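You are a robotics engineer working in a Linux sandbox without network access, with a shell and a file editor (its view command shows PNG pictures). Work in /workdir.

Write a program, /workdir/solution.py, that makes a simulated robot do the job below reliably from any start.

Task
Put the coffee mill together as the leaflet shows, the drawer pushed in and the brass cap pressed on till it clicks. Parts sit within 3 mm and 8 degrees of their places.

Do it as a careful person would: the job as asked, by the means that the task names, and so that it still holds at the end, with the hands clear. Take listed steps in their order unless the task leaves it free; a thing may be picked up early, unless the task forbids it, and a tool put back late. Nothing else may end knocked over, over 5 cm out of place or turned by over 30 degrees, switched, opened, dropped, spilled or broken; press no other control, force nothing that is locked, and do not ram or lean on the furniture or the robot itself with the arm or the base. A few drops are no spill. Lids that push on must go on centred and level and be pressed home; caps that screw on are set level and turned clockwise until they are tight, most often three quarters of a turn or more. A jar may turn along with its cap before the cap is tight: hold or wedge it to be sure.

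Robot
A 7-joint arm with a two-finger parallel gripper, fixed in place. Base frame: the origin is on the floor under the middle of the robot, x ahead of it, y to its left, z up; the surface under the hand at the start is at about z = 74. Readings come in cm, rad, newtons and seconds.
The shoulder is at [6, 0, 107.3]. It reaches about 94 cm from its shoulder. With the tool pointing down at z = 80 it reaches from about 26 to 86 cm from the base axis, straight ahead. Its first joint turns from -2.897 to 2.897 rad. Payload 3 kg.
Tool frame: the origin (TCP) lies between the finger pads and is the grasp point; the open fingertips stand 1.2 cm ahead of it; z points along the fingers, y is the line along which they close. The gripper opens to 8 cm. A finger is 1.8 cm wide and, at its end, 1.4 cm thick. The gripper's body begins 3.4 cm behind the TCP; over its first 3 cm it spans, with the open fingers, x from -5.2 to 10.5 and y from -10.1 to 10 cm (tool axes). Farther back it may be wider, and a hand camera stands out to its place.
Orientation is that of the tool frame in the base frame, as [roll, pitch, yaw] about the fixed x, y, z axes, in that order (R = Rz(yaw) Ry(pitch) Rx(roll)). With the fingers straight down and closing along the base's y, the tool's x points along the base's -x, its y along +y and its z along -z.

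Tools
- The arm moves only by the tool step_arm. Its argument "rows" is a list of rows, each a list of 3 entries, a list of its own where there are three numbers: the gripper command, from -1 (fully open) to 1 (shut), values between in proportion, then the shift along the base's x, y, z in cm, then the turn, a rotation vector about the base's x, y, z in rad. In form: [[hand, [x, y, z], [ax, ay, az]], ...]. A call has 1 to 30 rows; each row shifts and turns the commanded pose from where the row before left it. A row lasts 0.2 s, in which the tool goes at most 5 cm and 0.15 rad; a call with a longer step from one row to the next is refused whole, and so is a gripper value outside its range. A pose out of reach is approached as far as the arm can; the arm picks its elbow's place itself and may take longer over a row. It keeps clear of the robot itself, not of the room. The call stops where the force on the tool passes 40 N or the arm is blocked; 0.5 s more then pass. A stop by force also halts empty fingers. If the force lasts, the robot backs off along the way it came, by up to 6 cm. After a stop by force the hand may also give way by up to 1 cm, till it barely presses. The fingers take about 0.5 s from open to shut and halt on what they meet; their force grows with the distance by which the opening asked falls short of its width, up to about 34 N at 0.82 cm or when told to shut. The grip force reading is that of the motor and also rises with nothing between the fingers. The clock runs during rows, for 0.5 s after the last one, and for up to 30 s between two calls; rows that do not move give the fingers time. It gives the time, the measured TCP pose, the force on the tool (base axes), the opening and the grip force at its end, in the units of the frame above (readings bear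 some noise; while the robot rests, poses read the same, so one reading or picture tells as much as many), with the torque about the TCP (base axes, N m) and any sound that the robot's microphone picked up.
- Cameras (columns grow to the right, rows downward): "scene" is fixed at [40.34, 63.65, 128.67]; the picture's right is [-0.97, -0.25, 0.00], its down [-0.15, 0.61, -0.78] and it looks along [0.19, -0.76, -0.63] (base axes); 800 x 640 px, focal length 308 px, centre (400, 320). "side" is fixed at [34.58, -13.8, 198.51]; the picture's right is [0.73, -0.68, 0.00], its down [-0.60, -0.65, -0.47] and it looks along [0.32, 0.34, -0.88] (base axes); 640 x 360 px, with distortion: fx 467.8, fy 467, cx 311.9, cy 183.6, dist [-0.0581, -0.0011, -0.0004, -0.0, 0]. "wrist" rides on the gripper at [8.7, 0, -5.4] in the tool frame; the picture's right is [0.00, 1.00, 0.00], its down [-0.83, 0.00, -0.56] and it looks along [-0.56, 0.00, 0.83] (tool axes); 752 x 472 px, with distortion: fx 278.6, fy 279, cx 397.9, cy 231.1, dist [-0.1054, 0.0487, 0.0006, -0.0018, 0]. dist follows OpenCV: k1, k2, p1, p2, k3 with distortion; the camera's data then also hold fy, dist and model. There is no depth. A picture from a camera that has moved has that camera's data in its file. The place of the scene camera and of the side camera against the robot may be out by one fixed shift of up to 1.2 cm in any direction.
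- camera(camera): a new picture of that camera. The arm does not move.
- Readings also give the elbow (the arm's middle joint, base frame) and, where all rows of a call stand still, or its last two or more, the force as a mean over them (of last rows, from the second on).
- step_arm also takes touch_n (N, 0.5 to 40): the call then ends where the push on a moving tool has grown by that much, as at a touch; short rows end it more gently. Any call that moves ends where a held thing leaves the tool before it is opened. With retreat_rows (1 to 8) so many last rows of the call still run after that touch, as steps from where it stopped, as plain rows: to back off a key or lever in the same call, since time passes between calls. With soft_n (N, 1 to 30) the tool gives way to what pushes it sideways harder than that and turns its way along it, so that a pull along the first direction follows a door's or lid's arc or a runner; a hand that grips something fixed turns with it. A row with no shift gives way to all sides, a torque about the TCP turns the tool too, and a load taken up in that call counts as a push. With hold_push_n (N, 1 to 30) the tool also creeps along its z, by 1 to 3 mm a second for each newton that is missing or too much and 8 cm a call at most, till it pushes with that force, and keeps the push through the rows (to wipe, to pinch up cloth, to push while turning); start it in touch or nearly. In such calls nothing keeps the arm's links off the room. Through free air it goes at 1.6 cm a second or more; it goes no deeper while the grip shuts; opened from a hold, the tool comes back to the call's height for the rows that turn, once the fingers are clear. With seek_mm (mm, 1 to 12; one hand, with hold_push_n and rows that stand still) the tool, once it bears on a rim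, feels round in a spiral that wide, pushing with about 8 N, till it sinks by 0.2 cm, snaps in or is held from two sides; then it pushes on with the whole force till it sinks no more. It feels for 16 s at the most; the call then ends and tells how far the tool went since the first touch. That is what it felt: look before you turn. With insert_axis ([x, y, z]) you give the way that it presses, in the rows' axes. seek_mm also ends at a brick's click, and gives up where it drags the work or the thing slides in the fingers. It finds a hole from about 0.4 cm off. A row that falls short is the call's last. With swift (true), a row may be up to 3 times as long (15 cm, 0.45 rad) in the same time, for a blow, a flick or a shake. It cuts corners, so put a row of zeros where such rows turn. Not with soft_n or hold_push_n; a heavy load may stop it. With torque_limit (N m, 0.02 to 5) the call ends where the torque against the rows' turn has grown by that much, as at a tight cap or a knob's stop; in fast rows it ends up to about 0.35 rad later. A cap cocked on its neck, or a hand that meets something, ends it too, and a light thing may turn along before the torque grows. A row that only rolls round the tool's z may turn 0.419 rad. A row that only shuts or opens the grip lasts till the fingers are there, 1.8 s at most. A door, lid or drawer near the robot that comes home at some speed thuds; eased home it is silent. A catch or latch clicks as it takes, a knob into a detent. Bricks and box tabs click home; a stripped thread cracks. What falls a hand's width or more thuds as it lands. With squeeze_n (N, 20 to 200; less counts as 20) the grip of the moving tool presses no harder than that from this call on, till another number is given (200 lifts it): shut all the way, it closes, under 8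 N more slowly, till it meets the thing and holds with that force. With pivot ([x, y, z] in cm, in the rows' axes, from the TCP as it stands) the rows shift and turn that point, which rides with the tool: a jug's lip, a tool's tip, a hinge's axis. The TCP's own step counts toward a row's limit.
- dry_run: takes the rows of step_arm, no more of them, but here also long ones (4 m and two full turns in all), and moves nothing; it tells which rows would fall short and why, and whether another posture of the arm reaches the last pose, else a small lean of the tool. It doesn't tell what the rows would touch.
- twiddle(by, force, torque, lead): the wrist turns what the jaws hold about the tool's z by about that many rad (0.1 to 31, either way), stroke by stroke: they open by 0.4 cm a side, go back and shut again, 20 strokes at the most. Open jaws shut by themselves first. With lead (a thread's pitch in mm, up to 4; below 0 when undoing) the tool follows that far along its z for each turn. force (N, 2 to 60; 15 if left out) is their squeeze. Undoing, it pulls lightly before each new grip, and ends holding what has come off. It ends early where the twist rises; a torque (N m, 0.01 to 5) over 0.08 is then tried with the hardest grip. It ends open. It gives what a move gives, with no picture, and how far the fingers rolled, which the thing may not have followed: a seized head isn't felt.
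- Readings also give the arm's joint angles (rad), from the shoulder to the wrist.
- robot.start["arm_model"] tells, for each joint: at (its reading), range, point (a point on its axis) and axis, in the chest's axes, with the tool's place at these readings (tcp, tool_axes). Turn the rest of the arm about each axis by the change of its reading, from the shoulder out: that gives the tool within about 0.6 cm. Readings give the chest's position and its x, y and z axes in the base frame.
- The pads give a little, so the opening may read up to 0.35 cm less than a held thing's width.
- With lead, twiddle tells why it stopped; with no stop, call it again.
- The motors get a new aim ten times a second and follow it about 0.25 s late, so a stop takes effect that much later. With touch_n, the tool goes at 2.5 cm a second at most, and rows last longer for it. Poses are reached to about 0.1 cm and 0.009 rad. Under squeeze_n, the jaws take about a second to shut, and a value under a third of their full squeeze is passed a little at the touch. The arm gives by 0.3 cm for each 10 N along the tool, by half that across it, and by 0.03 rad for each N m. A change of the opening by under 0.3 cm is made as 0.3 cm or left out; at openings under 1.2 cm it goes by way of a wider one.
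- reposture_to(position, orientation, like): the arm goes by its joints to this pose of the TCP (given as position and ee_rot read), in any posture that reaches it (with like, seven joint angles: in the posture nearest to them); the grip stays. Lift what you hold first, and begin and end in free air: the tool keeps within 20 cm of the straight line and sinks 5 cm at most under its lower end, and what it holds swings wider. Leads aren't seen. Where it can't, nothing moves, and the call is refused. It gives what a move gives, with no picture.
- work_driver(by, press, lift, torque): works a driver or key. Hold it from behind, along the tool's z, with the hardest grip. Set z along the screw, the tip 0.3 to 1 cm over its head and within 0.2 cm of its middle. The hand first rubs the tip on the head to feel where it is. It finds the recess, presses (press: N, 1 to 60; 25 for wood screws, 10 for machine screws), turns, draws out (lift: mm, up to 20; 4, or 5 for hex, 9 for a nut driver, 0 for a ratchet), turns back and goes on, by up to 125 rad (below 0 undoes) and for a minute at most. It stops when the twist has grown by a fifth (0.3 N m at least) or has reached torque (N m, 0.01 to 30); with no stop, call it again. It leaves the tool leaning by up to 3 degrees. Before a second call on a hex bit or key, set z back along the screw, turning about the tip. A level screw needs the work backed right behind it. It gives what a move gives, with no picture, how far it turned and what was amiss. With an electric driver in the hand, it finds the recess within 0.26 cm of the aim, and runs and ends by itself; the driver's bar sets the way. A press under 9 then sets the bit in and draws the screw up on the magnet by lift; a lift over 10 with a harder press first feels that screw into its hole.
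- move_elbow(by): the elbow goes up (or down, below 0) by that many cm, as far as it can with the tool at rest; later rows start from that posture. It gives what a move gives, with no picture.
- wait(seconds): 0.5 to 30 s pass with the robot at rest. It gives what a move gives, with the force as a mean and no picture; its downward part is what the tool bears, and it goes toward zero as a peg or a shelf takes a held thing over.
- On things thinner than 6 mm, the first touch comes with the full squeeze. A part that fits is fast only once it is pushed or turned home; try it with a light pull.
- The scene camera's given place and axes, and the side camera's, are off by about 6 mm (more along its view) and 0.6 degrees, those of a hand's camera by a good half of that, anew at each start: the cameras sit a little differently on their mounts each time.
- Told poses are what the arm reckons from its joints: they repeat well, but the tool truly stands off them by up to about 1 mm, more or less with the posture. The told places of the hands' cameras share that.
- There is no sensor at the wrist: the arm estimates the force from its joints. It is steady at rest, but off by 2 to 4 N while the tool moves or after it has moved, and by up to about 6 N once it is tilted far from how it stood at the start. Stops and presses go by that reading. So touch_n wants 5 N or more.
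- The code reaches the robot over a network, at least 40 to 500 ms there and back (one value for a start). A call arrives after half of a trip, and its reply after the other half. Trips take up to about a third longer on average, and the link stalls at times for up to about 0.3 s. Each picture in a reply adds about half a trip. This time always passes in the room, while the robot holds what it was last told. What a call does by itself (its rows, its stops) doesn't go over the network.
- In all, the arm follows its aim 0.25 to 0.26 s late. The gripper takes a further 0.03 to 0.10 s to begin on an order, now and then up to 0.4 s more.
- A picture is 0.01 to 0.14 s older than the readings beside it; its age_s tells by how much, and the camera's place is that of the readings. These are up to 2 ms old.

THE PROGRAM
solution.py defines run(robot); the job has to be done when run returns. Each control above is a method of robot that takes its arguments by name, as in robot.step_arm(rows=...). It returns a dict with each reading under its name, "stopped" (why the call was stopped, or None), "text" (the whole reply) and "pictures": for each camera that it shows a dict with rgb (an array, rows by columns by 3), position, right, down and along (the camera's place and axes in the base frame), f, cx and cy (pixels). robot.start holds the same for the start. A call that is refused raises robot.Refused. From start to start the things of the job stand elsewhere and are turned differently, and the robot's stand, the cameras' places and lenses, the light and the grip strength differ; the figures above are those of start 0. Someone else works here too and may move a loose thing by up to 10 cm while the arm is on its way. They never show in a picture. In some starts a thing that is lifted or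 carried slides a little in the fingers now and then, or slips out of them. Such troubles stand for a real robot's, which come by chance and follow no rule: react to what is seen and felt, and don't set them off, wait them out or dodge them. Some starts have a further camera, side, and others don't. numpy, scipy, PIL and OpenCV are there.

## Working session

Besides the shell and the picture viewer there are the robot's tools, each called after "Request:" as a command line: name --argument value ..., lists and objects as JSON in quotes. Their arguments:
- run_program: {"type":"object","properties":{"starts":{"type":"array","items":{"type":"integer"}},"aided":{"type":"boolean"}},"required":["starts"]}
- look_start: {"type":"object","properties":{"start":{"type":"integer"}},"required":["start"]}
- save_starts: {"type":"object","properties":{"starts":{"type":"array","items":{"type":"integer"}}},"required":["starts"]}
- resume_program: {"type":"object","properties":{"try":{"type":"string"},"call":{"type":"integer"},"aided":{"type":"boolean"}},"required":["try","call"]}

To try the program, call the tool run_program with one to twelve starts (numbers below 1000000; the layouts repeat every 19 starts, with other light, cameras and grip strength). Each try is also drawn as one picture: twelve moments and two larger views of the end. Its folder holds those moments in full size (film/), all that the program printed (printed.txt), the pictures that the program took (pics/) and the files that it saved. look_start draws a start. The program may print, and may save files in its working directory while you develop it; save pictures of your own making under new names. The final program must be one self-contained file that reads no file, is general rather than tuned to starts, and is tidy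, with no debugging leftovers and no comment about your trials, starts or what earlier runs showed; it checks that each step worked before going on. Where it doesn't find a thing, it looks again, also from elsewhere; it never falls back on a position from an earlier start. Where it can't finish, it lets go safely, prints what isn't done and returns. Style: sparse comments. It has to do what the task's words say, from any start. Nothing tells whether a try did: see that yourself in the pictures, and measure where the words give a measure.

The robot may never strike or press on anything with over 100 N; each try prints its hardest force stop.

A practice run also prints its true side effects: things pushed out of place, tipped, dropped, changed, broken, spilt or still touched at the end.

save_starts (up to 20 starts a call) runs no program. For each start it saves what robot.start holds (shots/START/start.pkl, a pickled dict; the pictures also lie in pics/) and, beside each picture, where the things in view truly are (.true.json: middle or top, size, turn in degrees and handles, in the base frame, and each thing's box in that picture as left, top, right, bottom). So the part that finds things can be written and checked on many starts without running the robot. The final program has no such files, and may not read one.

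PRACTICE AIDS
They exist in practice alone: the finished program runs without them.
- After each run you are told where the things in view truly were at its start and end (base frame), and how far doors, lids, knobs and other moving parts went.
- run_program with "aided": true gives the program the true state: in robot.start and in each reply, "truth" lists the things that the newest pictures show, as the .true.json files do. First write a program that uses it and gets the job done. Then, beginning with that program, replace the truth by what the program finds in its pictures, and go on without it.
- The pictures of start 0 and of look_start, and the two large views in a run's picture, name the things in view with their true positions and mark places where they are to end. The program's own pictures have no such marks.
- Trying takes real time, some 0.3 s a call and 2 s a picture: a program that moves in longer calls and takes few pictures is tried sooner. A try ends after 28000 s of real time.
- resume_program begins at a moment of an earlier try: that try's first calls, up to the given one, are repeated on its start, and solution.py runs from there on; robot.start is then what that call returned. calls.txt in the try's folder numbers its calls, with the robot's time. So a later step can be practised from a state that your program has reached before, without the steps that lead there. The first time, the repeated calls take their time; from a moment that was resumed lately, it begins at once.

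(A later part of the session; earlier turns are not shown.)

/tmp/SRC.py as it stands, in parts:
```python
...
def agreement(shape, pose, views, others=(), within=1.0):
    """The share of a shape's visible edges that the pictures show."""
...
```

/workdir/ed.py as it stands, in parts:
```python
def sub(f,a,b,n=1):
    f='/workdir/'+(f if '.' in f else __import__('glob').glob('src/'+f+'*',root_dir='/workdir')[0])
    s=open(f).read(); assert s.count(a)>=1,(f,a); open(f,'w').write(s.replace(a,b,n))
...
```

```bash
cd /workdir; while [ ! -f /tmp/bash_jobs.1000/4b27bc2bea59/rc ]; do sleep 5; done; tail -n 8 /tmp/bash_jobs.1000/e0e63c376729/stdout; cat /tmp/r.txt
```

```text
023_start0_0196 3 3+10
023_start0_0169 3 2+8

==> /tmp/a1.txt <==
023_start17_0082 3 2+6
023_start17_0045 3 1+7
584
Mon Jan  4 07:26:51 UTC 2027
old {'rightD': 3, 'rightL': 20, 'rightS': 541, 'unseenS': 12, 'wrongD': 4, 'wrongL': 1, 'wrongS': 3}
old+s1 {'rightD': 4, 'rightL': 21, 'rightS': 541, 'unseenS': 12, 'wrongD': 3, 'wrongL': 1, 'wrongS': 2}
old+s2 {'rightD': 4, 'rightL': 21, 'rightS': 541, 'unseenS': 12, 'wrongD': 3, 'wrongL': 1, 'wrongS': 2}
root {'rightD': 1, 'rightL': 16, 'rightS': 550, 'unseenS': 12, 'wrongD': 2, 'wrongL': 1, 'wrongS': 2}
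root+s1 {'rightD': 1, 'rightL': 16, 'rightS': 550, 'unseenS': 12, 'wrongD': 2, 'wrongL': 1, 'wrongS': 2}
    026_11_0392 hopper 3 3 0.19 e0.3 s1.5 fa t 82 a0.83 c0.53 x0.48  | fa t 82 a0.83 c0.53 x0.48  s1.5
    026_15_0769 crank 3 3 0.29 e1.5 s0.8 fa t133 a0.62 c0.61 x0.91  | fa t 82 a0.62 c0.59 x0.91  s0.7
    026_3_0445 cover 3 0 0.39 e-1.0 s1.2 ly t180 a0.64 c0.61 x1.00  | - 
    026_3_0456 cover 3 0 0.39 e-1.0 s1.2 ly t180 a0.61 c0.68 x1.00  | - 
    026_3_0518 cover 3 0 0.43 e-1.0 s1.2 ly t180 a0.68 c0.67 x1.00  | - 
    026_3_0530 cover 3 0 0.38 e-1.0 s1.2 ly t180 a0.61 c0.64 x1.00  | - 
    026_3_0634 cover 3 0 0.42 e-1.0 s1.2 ly t180 a0.66 c0.66 x1.00  | - 
    026_3_0645 cover 3 0 0.39 e-1.0 s1.2 ly t180 a0.63 c0.64 x1.00  | - 
    026_3_0674 cover 3 0 0.41 e-1.0 s1.2 ly t180 a0.66 c0.66 x1.00  | - 
    026_3_0686 cover 3 0 0.39 e-1.0 s1.2 ly t180 a0.64 c0.63 x1.00  | - 
    026_3_0869 cover 3 0 0.43 e-1.0 s1.2 ly t180 a0.68 c0.69 x1.00  | - 
    026_3_0881 cover 3 0 0.38 e-1.0 s1.2 ly t180 a0.62 c0.65 x1.00  | - 
    027_13_0175 burr sh 3 3 0.38 e33.7 s0.2 fa t 65 a0.75 c0.65 x0.96  | ly t 95 a0.57 c0.84 x0.59  s0.9
    030_1008_0093 drawer 3 0 0.52 e-1.0 s3.0 fa t  7 a0.92 c0.75 x1.00  | - 
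    030_1008_0104 drawer 3 0 0.51 e-1.0 s3.0 fa t  7 a0.90 c0.73 x1.00  | - 
    040_1013_0269 burr sh 3 3 0.31 e1.5 s-0.3 fa t105 a0.63 c0.73 x0.87  | ly t 95 a0.58 c0.74 x0.72  s0.7
root+s2 {'rightD': 1, 'rightL': 16, 'rightS': 550, 'unseenS': 12, 'wrongD': 2, 'wrongL': 1, 'wrongS': 2}
root+s3 {'rightD': 1, 'rightL': 16, 'rightS': 550, 'unseenS': 12, 'wrongD': 2, 'wrongL': 1, 'wrongS': 2}
```

```bash
cd /workdir; cat /tmp/bash_jobs.1000/4b27bc2bea59/stdout | tail -40; wc -l src/*.py solution.py; diff <(cat src_041/*.py) <(cat src/*.py)
```

```text
old {'rightD': 3, 'rightL': 20, 'rightS': 541, 'unseenS': 12, 'wrongD': 4, 'wrongL': 1, 'wrongS': 3}
old+s1 {'rightD': 4, 'rightL': 21, 'rightS': 541, 'unseenS': 12, 'wrongD': 3, 'wrongL': 1, 'wrongS': 2}
old+s2 {'rightD': 4, 'rightL': 21, 'rightS': 541, 'unseenS': 12, 'wrongD': 3, 'wrongL': 1, 'wrongS': 2}
root {'rightD': 1, 'rightL': 16, 'rightS': 550, 'unseenS': 12, 'wrongD': 2, 'wrongL': 1, 'wrongS': 2}
root+s1 {'rightD': 1, 'rightL': 16, 'rightS': 550, 'unseenS': 12, 'wrongD': 2, 'wrongL': 1, 'wrongS': 2}
    026_11_0392 hopper 3 3 0.19 e0.3 s1.5 fa t 82 a0.83 c0.53 x0.48  | fa t 82 a0.83 c0.53 x0.48  s1.5
    026_15_0769 crank 3 3 0.29 e1.5 s0.8 fa t133 a0.62 c0.61 x0.91  | fa t 82 a0.62 c0.59 x0.91  s0.7
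    026_3_0445 cover 3 0 0.39 e-1.0 s1.2 ly t180 a0.64 c0.61 x1.00  | - 
    026_3_0456 cover 3 0 0.39 e-1.0 s1.2 ly t180 a0.61 c0.68 x1.00  | - 
    026_3_0518 cover 3 0 0.43 e-1.0 s1.2 ly t180 a0.68 c0.67 x1.00  | - 
    026_3_0530 cover 3 0 0.38 e-1.0 s1.2 ly t180 a0.61 c0.64 x1.00  | - 
    026_3_0634 cover 3 0 0.42 e-1.0 s1.2 ly t180 a0.66 c0.66 x1.00  | - 
    026_3_0645 cover 3 0 0.39 e-1.0 s1.2 ly t180 a0.63 c0.64 x1.00  | - 
    026_3_0674 cover 3 0 0.41 e-1.0 s1.2 ly t180 a0.66 c0.66 x1.00  | - 
    026_3_0686 cover 3 0 0.39 e-1.0 s1.2 ly t180 a0.64 c0.63 x1.00  | - 
    026_3_0869 cover 3 0 0.43 e-1.0 s1.2 ly t180 a0.68 c0.69 x1.00  | - 
    026_3_0881 cover 3 0 0.38 e-1.0 s1.2 ly t180 a0.62 c0.65 x1.00  | - 
    027_13_0175 burr sh 3 3 0.38 e33.7 s0.2 fa t 65 a0.75 c0.65 x0.96  | ly t 95 a0.57 c0.84 x0.59  s0.9
    030_1008_0093 drawer 3 0 0.52 e-1.0 s3.0 fa t  7 a0.92 c0.75 x1.00  | - 
    030_1008_0104 drawer 3 0 0.51 e-1.0 s3.0 fa t  7 a0.90 c0.73 x1.00  | - 
    040_1013_0269 burr sh 3 3 0.31 e1.5 s-0.3 fa t105 a0.63 c0.73 x0.87  | ly t 95 a0.58 c0.74 x0.72  s0.7
root+s2 {'rightD': 1, 'rightL': 16, 'rightS': 550, 'unseenS': 12, 'wrongD': 2, 'wrongL': 1, 'wrongS': 2}
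root+s3 {'rightD': 1, 'rightL': 16, 'rightS': 550, 'unseenS': 12, 'wrongD': 2, 'wrongL': 1, 'wrongS': 2}
   241 src/1_geometry.py
   179 src/2_arm.py
   351 src/3_vision.py
   399 src/4_plan.py
   261 src/5_scout.py
   256 src/6_job.py
  1682 solution.py
  3369 total
152c152
<         at = np.arange(step / 2, ends[-1], step)
---
>         at = np.arange(step / 2, ends.max(initial=0), step)
662c662
< def leading(rated, count):
---
> def leading(rated, count, share=0.5):
664c664
<     return [pose for score, pose in rated[:count] if score > 0.5 * rated[0][0]]
---
>     return [pose for score, pose in rated[:count] if score > share * rated[0][0]]
681c681,682
<     likely = allowed & (maximum_filter(blur(sum(votes.values())[..., 1] / seen[..., 1], 1), 7) > 0.3)
---
>     least, count = (0.3, 8) if len(poses) > 1 else (0.0, 45)
>     likely = allowed & (maximum_filter(blur(sum(votes.values())[..., 1] / seen[..., 1], 1), 7) > least)
689c690
<         yield from ((score, shift(*place) @ pose) for score, place in peaks(scores, area[likely], 2.5, 8))
---
>         yield from ((score, shift(*place) @ pose) for score, place in peaks(scores, area[likely], 2.5, count))
1310a1312,1318
>     def sifted(self, part, guesses, offsets, views, count):
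>         """Of the better guesses, those whose edges show best, each shifted by one of the offsets."""
>         bench = self.bench
>         possible = [guess for guess in leading(guesses, 15 * count, 0.25)
>                     if not bench.overlaps(part, shift(z=0.5) @ guess)]
>         return leading((by_edges(part.shape, guess, offsets, views, bench.things(part)) for guess in possible), count)
> 
1314,1315c1322,1324
<         guesses = by_colour(part.shape, poses, self.area, self.top, views, self.bench.things(part))
<         return self.likeliest(part, leading(guesses, 8 + len(poses) // 4), views, ON_TABLE)
---
>         guesses = list(by_colour(part.shape, poses, self.area, self.top, views, self.bench.things(part)))
>         chosen = leading(guesses, 8 + len(poses) // 4) + self.sifted(part, guesses, WIGGLES * [1, 1, 0], views, 3)
>         return self.likeliest(part, chosen, views, ON_TABLE)
1318,1325c1327,1329
<         bench, poses, others = self.bench, attitudes(part), self.bench.things(part)
< 
<         def sifted(guesses, count):
<             possible = [guess for guess in leading(guesses, 15 * count)
<                         if not bench.overlaps(part, shift(z=0.5) @ guess)]
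<             return leading((by_edges(part.shape, guess, WIGGLES, views, others) for guess in possible), count)
< 
<         guesses = sifted(by_colour(part.shape, poses, self.area, self.top, views, others), 12)
---
>         bench, poses = self.bench, attitudes(part)
>         guesses = by_colour(part.shape, poses, self.area, self.top, views, bench.things(part))
>         chosen = self.sifted(part, guesses, WIGGLES, views, 12)
1330,1331c1334,1336
<             guesses += sifted((by_edges(part.shape, middle @ pose, offsets, views, []) for pose in poses), 3)
<         return self.likeliest(part, guesses, views, ANYHOW)
---
>             guesses = (by_edges(part.shape, middle @ pose, offsets, views, []) for pose in poses)
>             chosen += self.sifted(part, guesses, WIGGLES, views, 3)
>         return self.likeliest(part, chosen, views, ANYHOW)
```

```bash
cd /workdir; cat src/5_scout.py
```

```text
# Finding things

SEARCH_ORDER = cover, drawer, hopper, ring, crank, collar, cap, shaft
SURE, LIKELY, DOUBTFUL = 0.3, 0.2, 0.1
RESTS = {shaft: (0, 94.7), cover: (0, 180), cap: (0, 90, 180)}
WIGGLES = corners(np.arange(-0.5, 0.6, 0.25), np.arange(-0.5, 0.6, 0.25), (-0.5, -0.25, 0, 0.3))
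# Where a part may land on the mill: x, z, half depth and half width of its sill, socket, top and cover.
LEDGES = (-7.5, 1.0, 1, 6), (0, 6.8, 1, 1), (0, 7.58, 5, 5), (0, 12.4, 2.5, 2.5)
SWEEP = (-18, 22), (4, 24), (-14, 0), (4, -24), (-18, -22)


def attitudes(part):
    """Ways in which a part may stand, lie or lean."""
    if part.round:
        return [turn(z=yaw) @ lying(part, angle) for angle in np.linspace(0, np.pi, 13)
                for yaw in np.linspace(0, 2 * np.pi, int(1 + 24 * np.sin(angle)), endpoint=False)]
    tips = [(roll, 0) for roll in YAWS[::2]] + [(0, 0.13), (0, -0.13), (0.2, 0), (-0.2, 0)]
    tips += itertools.product((0, QUARTER, -QUARTER), (-0.8, -0.4, 0.4, 0.8))
    return [turn(z=yaw) @ lying(part, *tip) for tip in tips for yaw in YAWS]


def recognise_mill(view):
    guesses = [shift(*place) @ turn(z=yaw) for _, place in mill_candidates(view)[:1] for yaw in np.arange(0, 6.28, 0.1)]
    guesses.sort(key=lambda pose: -agreement(MILL, pose, [view], within=2.5))
    fitted = [fit(MILL, pose, [view], (1, 1, 0.3, 0, 0, 0.1), reach=0.6)[0] for pose in guesses[:6]]
    return best_of((agreement(MILL, pose, [view]), pose) for pose in fitted)


class Scout:
    """Takes the pictures that make the bench's map and keep it true."""

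    def __init__(self, arm):
        self.arm, self.mount = arm, np.eye(4)
        self.to_tool = inv(camera_pose(arm.robot.start["pictures"]["wrist"])) @ arm.pose
        mill, views = self.measure_mill()
        self.area = apply(mill, grid(np.arange(-40, 30, 0.5), np.arange(-54, 54, 0.5)))
        self.bare = apply(mill, grid(np.arange(-28, 15, 1.5), np.arange(-44, 44, 1.5)).reshape(-1, 3))
        for view in views:
            view.balance(self.bare, [(MILL, mill)])
        leaflet = find_leaflet(mill, views)
        x, y, _ = np.moveaxis(apply(inv(leaflet), self.area), -1, 0)
        self.top = table_top(self.area, views, [(MILL, mill), (LEAFLET, leaflet)]) & ((x < 1) | (abs(y) > 24))
        self.bench = Bench(arm, mill, leaflet, self.area[2::6, ::6][self.top[2::6, ::6]])
        doubts = {}
        for part in SEARCH_ORDER:
            score, pose = self.on_table(part, views)
            if score > SURE:
                self.bench.poses[part] = pose
            else:
                doubts[part] = pose if score > DOUBTFUL else mill
        for part, guess in doubts.items():
            self.find(part, apply(guess, part.shape.middle))

    def picture(self):
        picture = self.arm.robot.camera(camera="wrist")["pictures"]["wrist"]
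        return View(picture, self.mount, camera_pose(picture) @ self.to_tool, self.arm.opening)

    def look(self):
        view = self.picture()
        view.balance(self.bare, self.bench.things())
        return view

    def look_from(self, point, height, yaw):
        self.bench.go(self.bench.viewpoint(point, height, yaw))
        self.arm.open(8)
        return self.look()

    def find_mill(self):
        arm = self.arm
        hints = [arm.bearing(place) for _, place in mill_candidates(View(arm.robot.start["pictures"]["scene"]))]
        for bearing in hints[:1] + [0, 0.9, -0.9, 1.8, -1.8]:
            arm.face(bearing)
            for _, place in mill_candidates(self.picture())[:2]:
                arm.travel(arm.within_reach(shift(*place + 30 * UP) @ pointing(arm.bearing(place))))
                view = self.picture()
                score, mill = recognise_mill(view)
                if score > 0.55:
                    return shift(z=TABLE - mill[2, 3]) @ mill, view
        raise Failed("the mill's body was not found")

    def measure_mill(self):
        for _ in range(3):
            self.mount = np.eye(4)
            mill, first = self.find_mill()
            views = [first] + self.survey(mill)
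            score, mill = self.calibrate(mill, views)
            if score > 0.6:
                return mill, views
        raise Failed("the views of the mill do not agree")

    def survey(self, mill):
        """Views from all round the mill."""
        arm, views = self.arm, []
        over = shift(*mill[:3, 3]) @ turn(z=arm.bearing(mill[:3, 3]))
        round_it = (-1.4, 4, 26), (-1.4, -2, 16), (0, -2, 15), (1.5, -2, 16), (1.5, 4, 26), (2.95, 0, 22)
        stands = [over @ turn(z=yaw) @ shift(ahead, 0, height) @ pointing(0) for yaw, ahead, height in round_it]
        stands += [arm.within_reach(mill @ shift(-12, side, 26) @ pointing(0)) for side in (24, -24)]
        for stand in stands:
            arm.travel(stand)
            views.append(self.picture())
        return views

    def remount(self, views, mount):
        self.mount = mount
        for view in views:
            view.pose = view.told @ mount

    def calibrate(self, mill, views):
        """Fits the mill's pose and the camera's mounting together; the mill is given as the first view shows it."""
        guesses, fits = [], []
        for offset in corners(np.arange(-2, 2.1, 0.4), np.arange(-2, 2.1, 0.4), [0]):
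            self.remount(views, self.to_tool @ shift(*offset) @ inv(self.to_tool))
            pose = views[0].pose @ inv(views[0].told) @ mill
            guesses.append((agreement(MILL, pose, views, within=4), (pose, self.mount)))
        for pose, mount in leading(guesses, 4):
            self.remount(views, mount)
            for reach in (0.7, 0.7, 0.2):
                pose, correction = fit(MILL, pose, views, (1, 1, 0.03, 0, 0, 0.1) + MOUNTING, reach=reach)
                self.remount(views, self.mount @ correction)
            fits.append((agreement(MILL, pose, views), (pose, self.mount)))
        score, (mill, mount) = best_of(fits)
        self.remount(views, mount)
        return score, mill

    def rating(self, part, pose, views):
        """On the mill colour counts for little, since metal mirrors the wood."""
        sight = part.shape, pose, views, self.bench.things(part)
        colour = colouring(*sight)
        if apply(pose, part.shape.points)[:, 2].min() > TABLE + 0.7 and norm((pose - self.bench.mill)[:2, 3]) < 14:
            colour = min(0.6, 6 * colour)
        return colour * agreement(*sight)

    def likeliest(self, part, guesses, views, spread):
        """Fits the part from each guess and gives the best that is possible: (rating, pose)."""
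        others = self.bench.things(part)
        fits = [fit(part.shape, guess, views, spread, others, reach)[0] for guess in guesses for reach in (0.8, 0.3)]
        return best_of((self.rating(part, pose, views) * exposure(part.shape, pose, views, others), squared(part, pose))
                       for pose in fits if not self.bench.overlaps(part, pose))

    def sifted(self, part, guesses, offsets, views, count):
        """Of the better guesses, those whose edges show best, each shifted by one of the offsets."""
        bench = self.bench
        possible = [guess for guess in leading(guesses, 15 * count, 0.25)
                    if not bench.overlaps(part, shift(z=0.5) @ guess)]
        return leading((by_edges(part.shape, guess, offsets, views, bench.things(part)) for guess in possible), count)

    def on_table(self, part, views, degrees=0):
        on_end = part.round and degrees % 180 == 0
        poses = [turn(z=yaw) @ lying(part, np.radians(degrees)) for yaw in ([0] if on_end else YAWS)]
        guesses = list(by_colour(part.shape, poses, self.area, self.top, views, self.bench.things(part)))
        chosen = leading(guesses, 8 + len(poses) // 4) + self.sifted(part, guesses, WIGGLES * [1, 1, 0], views, 3)
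        return self.likeliest(part, chosen, views, ON_TABLE)

    def fallen(self, part, views):
        bench, poses = self.bench, attitudes(part)
        guesses = by_colour(part.shape, poses, self.area, self.top, views, bench.things(part))
        chosen = self.sifted(part, guesses, WIGGLES, views, 12)
        for x, z, depth, width in LEDGES:
            middle = shift(*apply(bench.mill, [x, 0, z]))
            ledge = corners(np.arange(-depth, depth + 0.1, CELL), np.arange(-width, width + 0.1, CELL), [0])
            offsets = ledge @ bench.mill[:3, :3].T
            guesses = (by_edges(part.shape, middle @ pose, offsets, views, []) for pose in poses)
            chosen += self.sifted(part, guesses, WIGGLES, views, 3)
        return self.likeliest(part, chosen, views, ANYHOW)

    def on_mill(self, part, views, starts):
        spread = (0.2, 0.2, 0.1) + ((0, 0, 0) if part.round else (0.02, 0.02, 0.1))
        pose = best_fit(part.shape, starts, views, spread, self.bench.things(part))[1]
        return self.rating(part, pose, views), pose

    def anywhere(self, part, views):
        """The part's likeliest pose, be it standing, fallen or on the mill: (rating, pose)."""
        bench = self.bench
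        usual = [self.on_table(part, views, degrees) for degrees in RESTS.get(part, [0])]
        odd = [self.fallen(part, views)]
        if part is PARTS[len(bench.fitted)]:
            usual.append(self.on_mill(part, views, [bench.mill @ part.seat]))
            odd.append(self.on_mill(part, views, bench.short_of_seat(part)))
        return best_of(usual + [(0.85 * score, pose) for score, pose in odd])

    def find(self, part, near):
        """Looks for a part round a place, then all over the table, and makes sure of it from close by."""
        bench = self.bench
        around = [(near, 20, yaw) for yaw in (-0.9, 0.3, 1.5)]
        all_over = [(apply(bench.mill, [x, y, 0]), 26, 0) for x, y in SWEEP]
        behind_mill = [(apply(bench.mill, [9, 0, 0]), 22, yaw) for yaw in (-1.4, 1.5)]
        bench.poses.setdefault(part, bench.mill @ part.seat)
        found = [(0.0, bench.poses[part])]
        for stands, enough in ((around, SURE), (all_over + behind_mill, LIKELY)):
            score, pose = self.anywhere(part, [self.look_from(*stand) for stand in stands])
            if score > DOUBTFUL:
                bench.poses[part] = pose
                middle = apply(pose, part.shape.middle)
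                views = [self.look_from(middle, middle[2] - TABLE + 12, yaw) for yaw in (2.2, 0.5, -1.2)]
                found += [(0.75 * score, pose), self.anywhere(part, views)]
            score, bench.poses[part] = best_of(found)
            if score > enough:
                return True
        del bench.poses[part]
        return False

    def locate(self, part, views, rise=0.0):
        """Refines a loose part's pose: (agreement, pose)."""
        pose = self.bench.poses[part]
        spread = (0.4, 0.4, rise, 0, 0, 0 if part.round and upright(pose) else 0.1)
        return best_fit(part.shape, [pose], views, spread, self.bench.things(part))

    def check_loose(self, view, wanted):
        """Finds again what is not where the view should show it; True if the map was right."""
        bench, before = self.bench, dict(self.bench.poses)
        shown = [part for part in bench.loose() if part is wanted or (
            norm(before[part][:3, 3] - view.eye) < 32
            and view.sees(bench.points(part)[::5], bench.things(part)).mean() > 0.8)]
        located = {part: self.locate(part, [view]) for part in shown}
        for part, (score, pose) in located.items():
            if score > 0.55:
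                bench.poses[part] = pose
            elif not self.find(part, apply(before[part], part.shape.middle)):
                return False
        return all(alike(part, before[part], bench.poses[part], 0.8) for part in shown)

    def locate_mill(self, view, held=()):
        """The told poses shift a little with the posture, so the mill is measured anew in each."""
        bench = self.bench
        mill = fit(MILL, bench.mill, [view], (0.1, 0.1, 0.05, 0, 0, 0.002), bench.things()[2:] + list(held), 0.2)[0]
        drift, bench.mill = mill @ inv(bench.mill), mill
        for part in bench.fitted:
            bench.poses[part] = drift @ bench.poses[part]
        return drift

    def locate_shaft(self, views, held=()):
        """The shaft has some play; a single view tells it only across the line of sight."""
        bench = self.bench
        if shaft in bench.fitted:
            pose = bench.poses[shaft]
            sight = shift(*pose[:3, 3]) @ turn(z=heading(pose[:3, 3] - views[0].eye))
            spread = (0.1 * (len(views) > 1), 0.1, 0, 0, 0, 0)
            starts = [pose, bench.mill @ shaft.seat][:len(views)]
            bench.poses[shaft] = best_fit(SHAFT, starts, views, spread, bench.things(shaft) + list(held), sight)[1]

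    def examine_mill(self, point):
        """Two views at right angles of a point on the mill."""
        yaw = self.arm.split(self.arm.pose)[-1] - self.arm.bearing(self.arm.pose[:3, 3])
        first = self.look_from(point, 20, yaw)
        self.locate_mill(first)
        second = self.look_from(point, 20, yaw + (QUARTER if yaw < 0.3 else -QUARTER))
        first.pose = self.locate_mill(second) @ first.pose
        return [first, second]

    def inspect(self, part):
        """Enters in the map where a part that was left on the mill really is."""
        bench = self.bench
        bench.poses[part] = seat = bench.mill @ part.seat
        views = self.examine_mill(seat[:3, 3])
        score, bench.poses[part] = self.on_mill(part, views, [bench.mill @ part.seat])
        if score < SURE:
            self.find(part, seat[:3, 3])
        elif part is not cap:
            self.locate_shaft(views)
```

```bash
cd /workdir; python - <<'E'
from ed import sub
sub('5','''        """On the mill colour counts for little, since metal mirrors the wood."""''','''        """Colour counts for less than edges, and for little on the mill, since metal mirrors the wood."""''')
sub('5','''        return colour * agreement(*sight)''','''        return np.sqrt(0.6 * colour) * agreement(*sight)''')
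E
cat t22.py; nproc; cat src/6_job.py
```

```text
from off import *
os.makedirs('v/sv',exist_ok=True)
runs=[d.split('/')[1] for p in sys.argv[2:] for d in sorted(glob.glob(f'runs/{p}*'))]
for run in runs[int(sys.argv[1])::2]:
    s=int(run.split('start')[1]);tr=shot(s%19)[1]
    sc,V,look,score=scout_of(run);b=sc.bench;out=[]
    for part in SEARCH_ORDER:
        r,T=sc.on_table(part,V);n=next(n for n in SH if SH[n] is part.shape)
        e=norm((apply(T,part.shape.middle)-tr[n]['centre'])[:2]) if n in tr and T is not None else -1
        if part is shaft or r<.36 or e>.5: out.append('%s %.2f e%.1f %s'%(part.name.split()[-1],r,e,show(sc,part,T,V).split(' r')[-1][5:]))
        if r>SURE or 0<e<.5: b.poses[part]=T
    pickle.dump((sc.mount,b.mill,b.leaflet,sc.top,{p.name:T for p,T in b.poses.items()}),open(f'v/sv/{run}.pkl','wb'))
    print(s,'%.2f'%score,' | '.join(out[::-1]),flush=True)
2


# The job

ATTEMPTS = 12
TOUCH = 6.0
SLACK = 0.35
NUDGES = [(0, 0)] + [(radius * np.cos(angle), radius * np.sin(angle))
                     for radius, count in ((0.09, 4), (0.18, 8)) for angle in np.arange(count) * 2 * np.pi / count]


class Job:
    def __init__(self, arm):
        self.arm = arm
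        self.scout = Scout(arm)
        self.bench = self.scout.bench
        self.in_hand, self.held = None, np.eye(4)    # the part last taken, and its pose in the tool's frame

    def assemble(self):
        bench = self.bench
        for part in PARTS:
            try:
                self.install(part)
            except Failed as trouble:
                print(f"Looking again, because {trouble}.")
                self.withdraw()
                self.scout.find(part, bench.poses.get(part, bench.mill)[:3, 3])
                self.install(part)
            bench.fitted.append(part)
            print(f"The {part} is in place.")

    def install(self, part):
        bench = self.bench
        for _ in range(ATTEMPTS):
            if part not in bench.poses and not self.scout.find(part, bench.mill[:3, 3]):
                raise Failed(f"the {part} was not found")
            if bench.at_seat(part) and (part is not cap or self.arm.clicked):
                return
            if part is cap and bench.at_seat(cap):
                self.press_cap()
            elif part is drawer and bench.entered(drawer):
                self.push_drawer()
            else:
                self.handle(*bench.next_move(part))
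        raise Failed(f"the {part} did not go home")

    def handle(self, part, grasp, target, fits):
        try:
            if not self.pick(part, grasp):
                return
            if not fits:
                self.put_down(part, target)
            elif part is drawer:
                self.enter_drawer()
            else:
                self.stack(part, inv(self.bench.mill) @ target)
        except Dropped:
            print(f"The {part} slipped out of the fingers.")
            self.arm.open(0)
            self.scout.find(part, self.arm.pose[:3, 3])

    def pick(self, part, grasp):
        arm, bench, scout = self.arm, self.bench, self.scout
        above = shift(z=8) @ grasp.at(bench.poses[part])
        bench.go(above)
        arm.open(grasp.opening)
        view = scout.look()
        if not scout.check_loose(view, part):
            return False
        if norm(arm.pose - above) > 1:
            bench.go(above)
            arm.open(grasp.opening)
        tool = grasp.at(bench.poses[part])
        if arm.move(tool, step=0.5, touch_n=8):
            pose = scout.locate(part, [view, scout.picture()], 0.1)[1]
            if alike(part, pose, bench.poses[part], 0.5) and arm.settle(grasp.at(pose)):
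                arm.holding = arm.shut(grasp.width)
        else:
            bench.balked.append(tool)
        if not arm.holding:
            arm.open(grasp.opening)
            arm.move(shift(z=8) @ arm.pose, step=1.5)
            scout.find(part, tool[:3, 3])
            return False
        self.in_hand, self.held = part, inv(arm.pose) @ grasp.at(pose) @ inv(grasp.tool)
        self.held[1, 3] -= (self.held @ grasp.tool)[1, 3]
        del bench.poses[part]
        arm.clicked = False
        return True

    def follow(self, part):
        """Takes a view to see whether the part has slid in the fingers."""
        view = self.scout.look()
        pose = track(part.shape, view.tool @ self.held, view, self.bench.things())
        if not self.bench.overlaps(part, pose):
            self.held = inv(view.tool) @ pose
        return view

    def carry(self, part, pose):
        if not self.arm.move(shift(z=1.5) @ self.arm.pose, step=0.5, touch_n=15):
            raise Failed(f"the {part} is caught")
        self.bench.go(pose @ inv(self.held), apply(self.held, part.shape.points))

    def aim(self, part):
        self.arm.rest()
        view = self.follow(part)
        held = [(part.shape, view.tool @ self.held)]
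        self.scout.locate_mill(view, held)
        self.scout.locate_shaft([view], held)

    def left(self, target, way=-UP):
        return (target - self.arm.pose @ self.held)[:3, 3] @ way

    def release(self, part, away=4 * UP):
        self.bench.poses[part] = self.arm.pose @ self.held
        self.arm.open(self.arm.opening + 1.4)
        self.arm.move(shift(*away) @ self.arm.pose, step=1.0)

    def cramped(self, tool):
        return self.bench.leeway(tool, self.arm.opening, self.bench.cloud()) < 0.1

    def put_down(self, part, target):
        """Sets the part on the table, making up for a slide only where the hand has room to."""
        arm, bench = self.arm, self.bench
        self.carry(part, shift(z=1.5) @ target)
        tool = target @ inv(self.held)
        self.follow(part)
        if not self.cramped(target @ inv(self.held)):
            tool = target @ inv(self.held)
        spare = np.clip(lowest(tool, hand_boxes(arm.opening)) - TABLE - 0.2, 0.3, 1.2)
        if arm.move(shift(z=1.2) @ tool, step=0.5, spin=0.03, touch_n=10):
            arm.move(shift(z=-spare) @ tool, step=0.12, touch_n=TOUCH)
        across = arm.pose[:3, 1]
        self.release(part, 4 * (UP - across[2] * across))
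        in_doubt = tilt(target) > 0.05 or not alike(part, target, bench.poses[part], 1.0)
        bench.poses[part] = target
        if in_doubt:
            self.scout.find(part, apply(target, part.shape.middle))

    def put_back(self, part):
        self.put_down(part, self.bench.resting_place(part, self.held))

    def insert(self, part, target, way, run, slack):
        """Slides the part along way to within slack of the target, trying to the sides where it catches."""
        arm = self.arm
        across = np.array([np.cross(arm.pose[:3, 1], way), arm.pose[:3, 1]])
        for nudge in NUDGES:
            aim = shift(*nudge @ across) @ target @ inv(self.held)
            if self.cramped(shift(*-0.25 * way) @ aim) or not arm.settle(shift(*-run * way) @ aim):
                break
            arm.move(shift(*0.25 * way) @ aim, step=0.12, touch_n=TOUCH)
            self.follow(part)
            if self.left(target, way) < slack:
                return True
            run = self.left(target, way) + 0.25
        return False

    def enter_drawer(self):
        arm, bench = self.arm, self.bench
        before = shift(-11.2, 0, 1.0) @ drawer.seat
        self.carry(drawer, bench.mill @ before)
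        self.aim(drawer)
        inward, target = bench.mill[:3, 0], bench.mill @ shift(-DRAWER_RUN, 0, 0.2) @ drawer.seat
        if not self.insert(drawer, target, inward, 9.3 - DRAWER_RUN, 0.6):
            arm.move(shift(*self.left(bench.mill @ before, inward) * inward) @ arm.pose, step=0.5)
            return self.put_back(drawer)
        arm.move(shift(z=-0.2) @ arm.pose, step=0.1, touch_n=TOUCH)
        self.release(drawer, 5 * UP - inward)

    def push_drawer(self):
        arm, bench = self.arm, self.bench
        home = bench.mill @ shift(-8.55, 0, 3.2) @ pointing(0, -0.25)
        inward = bench.mill[:3, 0]
        out = (bench.mill @ drawer.seat - bench.poses[drawer])[:3, 3] @ inward
        arm.open(0.4)
        if bench.go(shift(*-(out + 1.5) * inward) @ home):
            for force in (10, 20, 30):
                if (home - arm.pose)[:3, 3] @ inward > 0.2:
                    arm.move(shift(*0.6 * inward) @ home, step=0.25, touch_n=force)
            arm.move(shift(*-inward) @ arm.pose, step=0.5)
        self.scout.inspect(drawer)

    def on_shaft(self, pose):
        return shift(*(self.bench.poses[shaft] - pose)[:2, 3]) @ pose

    def stack(self, part, seat):
        """Lowers the part onto the mill; seat is its pose there, in the mill's frame."""
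        arm, bench, scout = self.arm, self.bench, self.scout
        self.carry(part, shift(z=part.entry + 1.2) @ bench.mill @ seat)
        self.aim(part)
        target = self.on_shaft(bench.mill @ seat) if part in (crank, cap) else bench.mill @ seat
        slack = part.entry - 0.6 if part in (shaft, crank) else SLACK
        home = self.insert(part, target, -UP, part.entry + 0.3, slack)
        if home and part is crank:
            self.engage_crank(target)
            home = self.left(target) < SLACK
        if home:
            self.release(part)
            scout.inspect(part)
        else:
            arm.move(shift(z=part.entry + 1.2 - self.left(target)) @ arm.pose, step=0.4)
            self.put_back(part)
            scout.locate_shaft(scout.examine_mill(bench.mill[:3, 3]))

    def turn_crank(self, target, angle):
        """Turns the crank about the target's axis to that angle from it, under a light push."""
        now = inv(target) @ self.arm.pose @ self.held
        sweep = np.linspace(heading(now[:, 0]), angle, 6)[1:]
        self.arm.move(*(target @ shift(z=now[2, 3]) @ turn(z=each) @ inv(self.held) for each in sweep),
                      spin=0.05, hold_push_n=5, insert_axis=[0, 0, -1])

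    def engage_crank(self, target):
        for angle in (0.6, -0.6, 0.6, -0.6):
            if self.left(target) > SLACK:
                self.turn_crank(target, angle)
        # Going past the mark and back leaves the shaft's flats centred in the hub.
        for angle in (-0.4, 0.2, 0):
            self.turn_crank(self.bench.mill @ crank.seat, angle)

    def press_cap(self):
        arm, bench = self.arm, self.bench
        press = shift(*apply(bench.poses[cap], [0, 0, 1.82 + FINGERTIP])) @ pointing(arm.split(arm.pose)[-1])
        bench.go(shift(z=1.5) @ press)
        arm.open(0)
        arm.settle(shift(z=0.4) @ press)
        for force in (14, 22, 32):
            if not arm.clicked:
                arm.move(shift(z=-2) @ press, step=0.1, touch_n=force)
        arm.move(shift(z=2) @ press, step=1.0)
        arm.open(8)
        self.scout.inspect(cap)

    def withdraw(self):
        """Sets down what the hand still holds and takes the hand clear."""
        arm = self.arm
        with suppress(Failed, Dropped):
            if arm.holding:
                self.put_back(self.in_hand)
        with suppress(Dropped):
            if arm.holding:
                arm.move(shift(z=TABLE + FINGERTIP - arm.pose[2, 3]) @ arm.pose, step=0.3, touch_n=TOUCH)
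        arm.open(arm.opening + 1.4)
        arm.move(shift(z=max(0, TABLE + 32 - arm.pose[2, 3])) @ arm.pose, step=2.0)


def run(robot):
    job = None
    try:
        job = Job(Arm(robot))
        job.assemble()
        print("The coffee mill is put together.")
    except Exception as trouble:
        undone = PARTS[len(job.bench.fitted):] if job else PARTS
        print(f"Stopped, because {trouble}. Not fitted: {', '.join(map(str, undone))}.")
    if job:
        job.withdraw()
```

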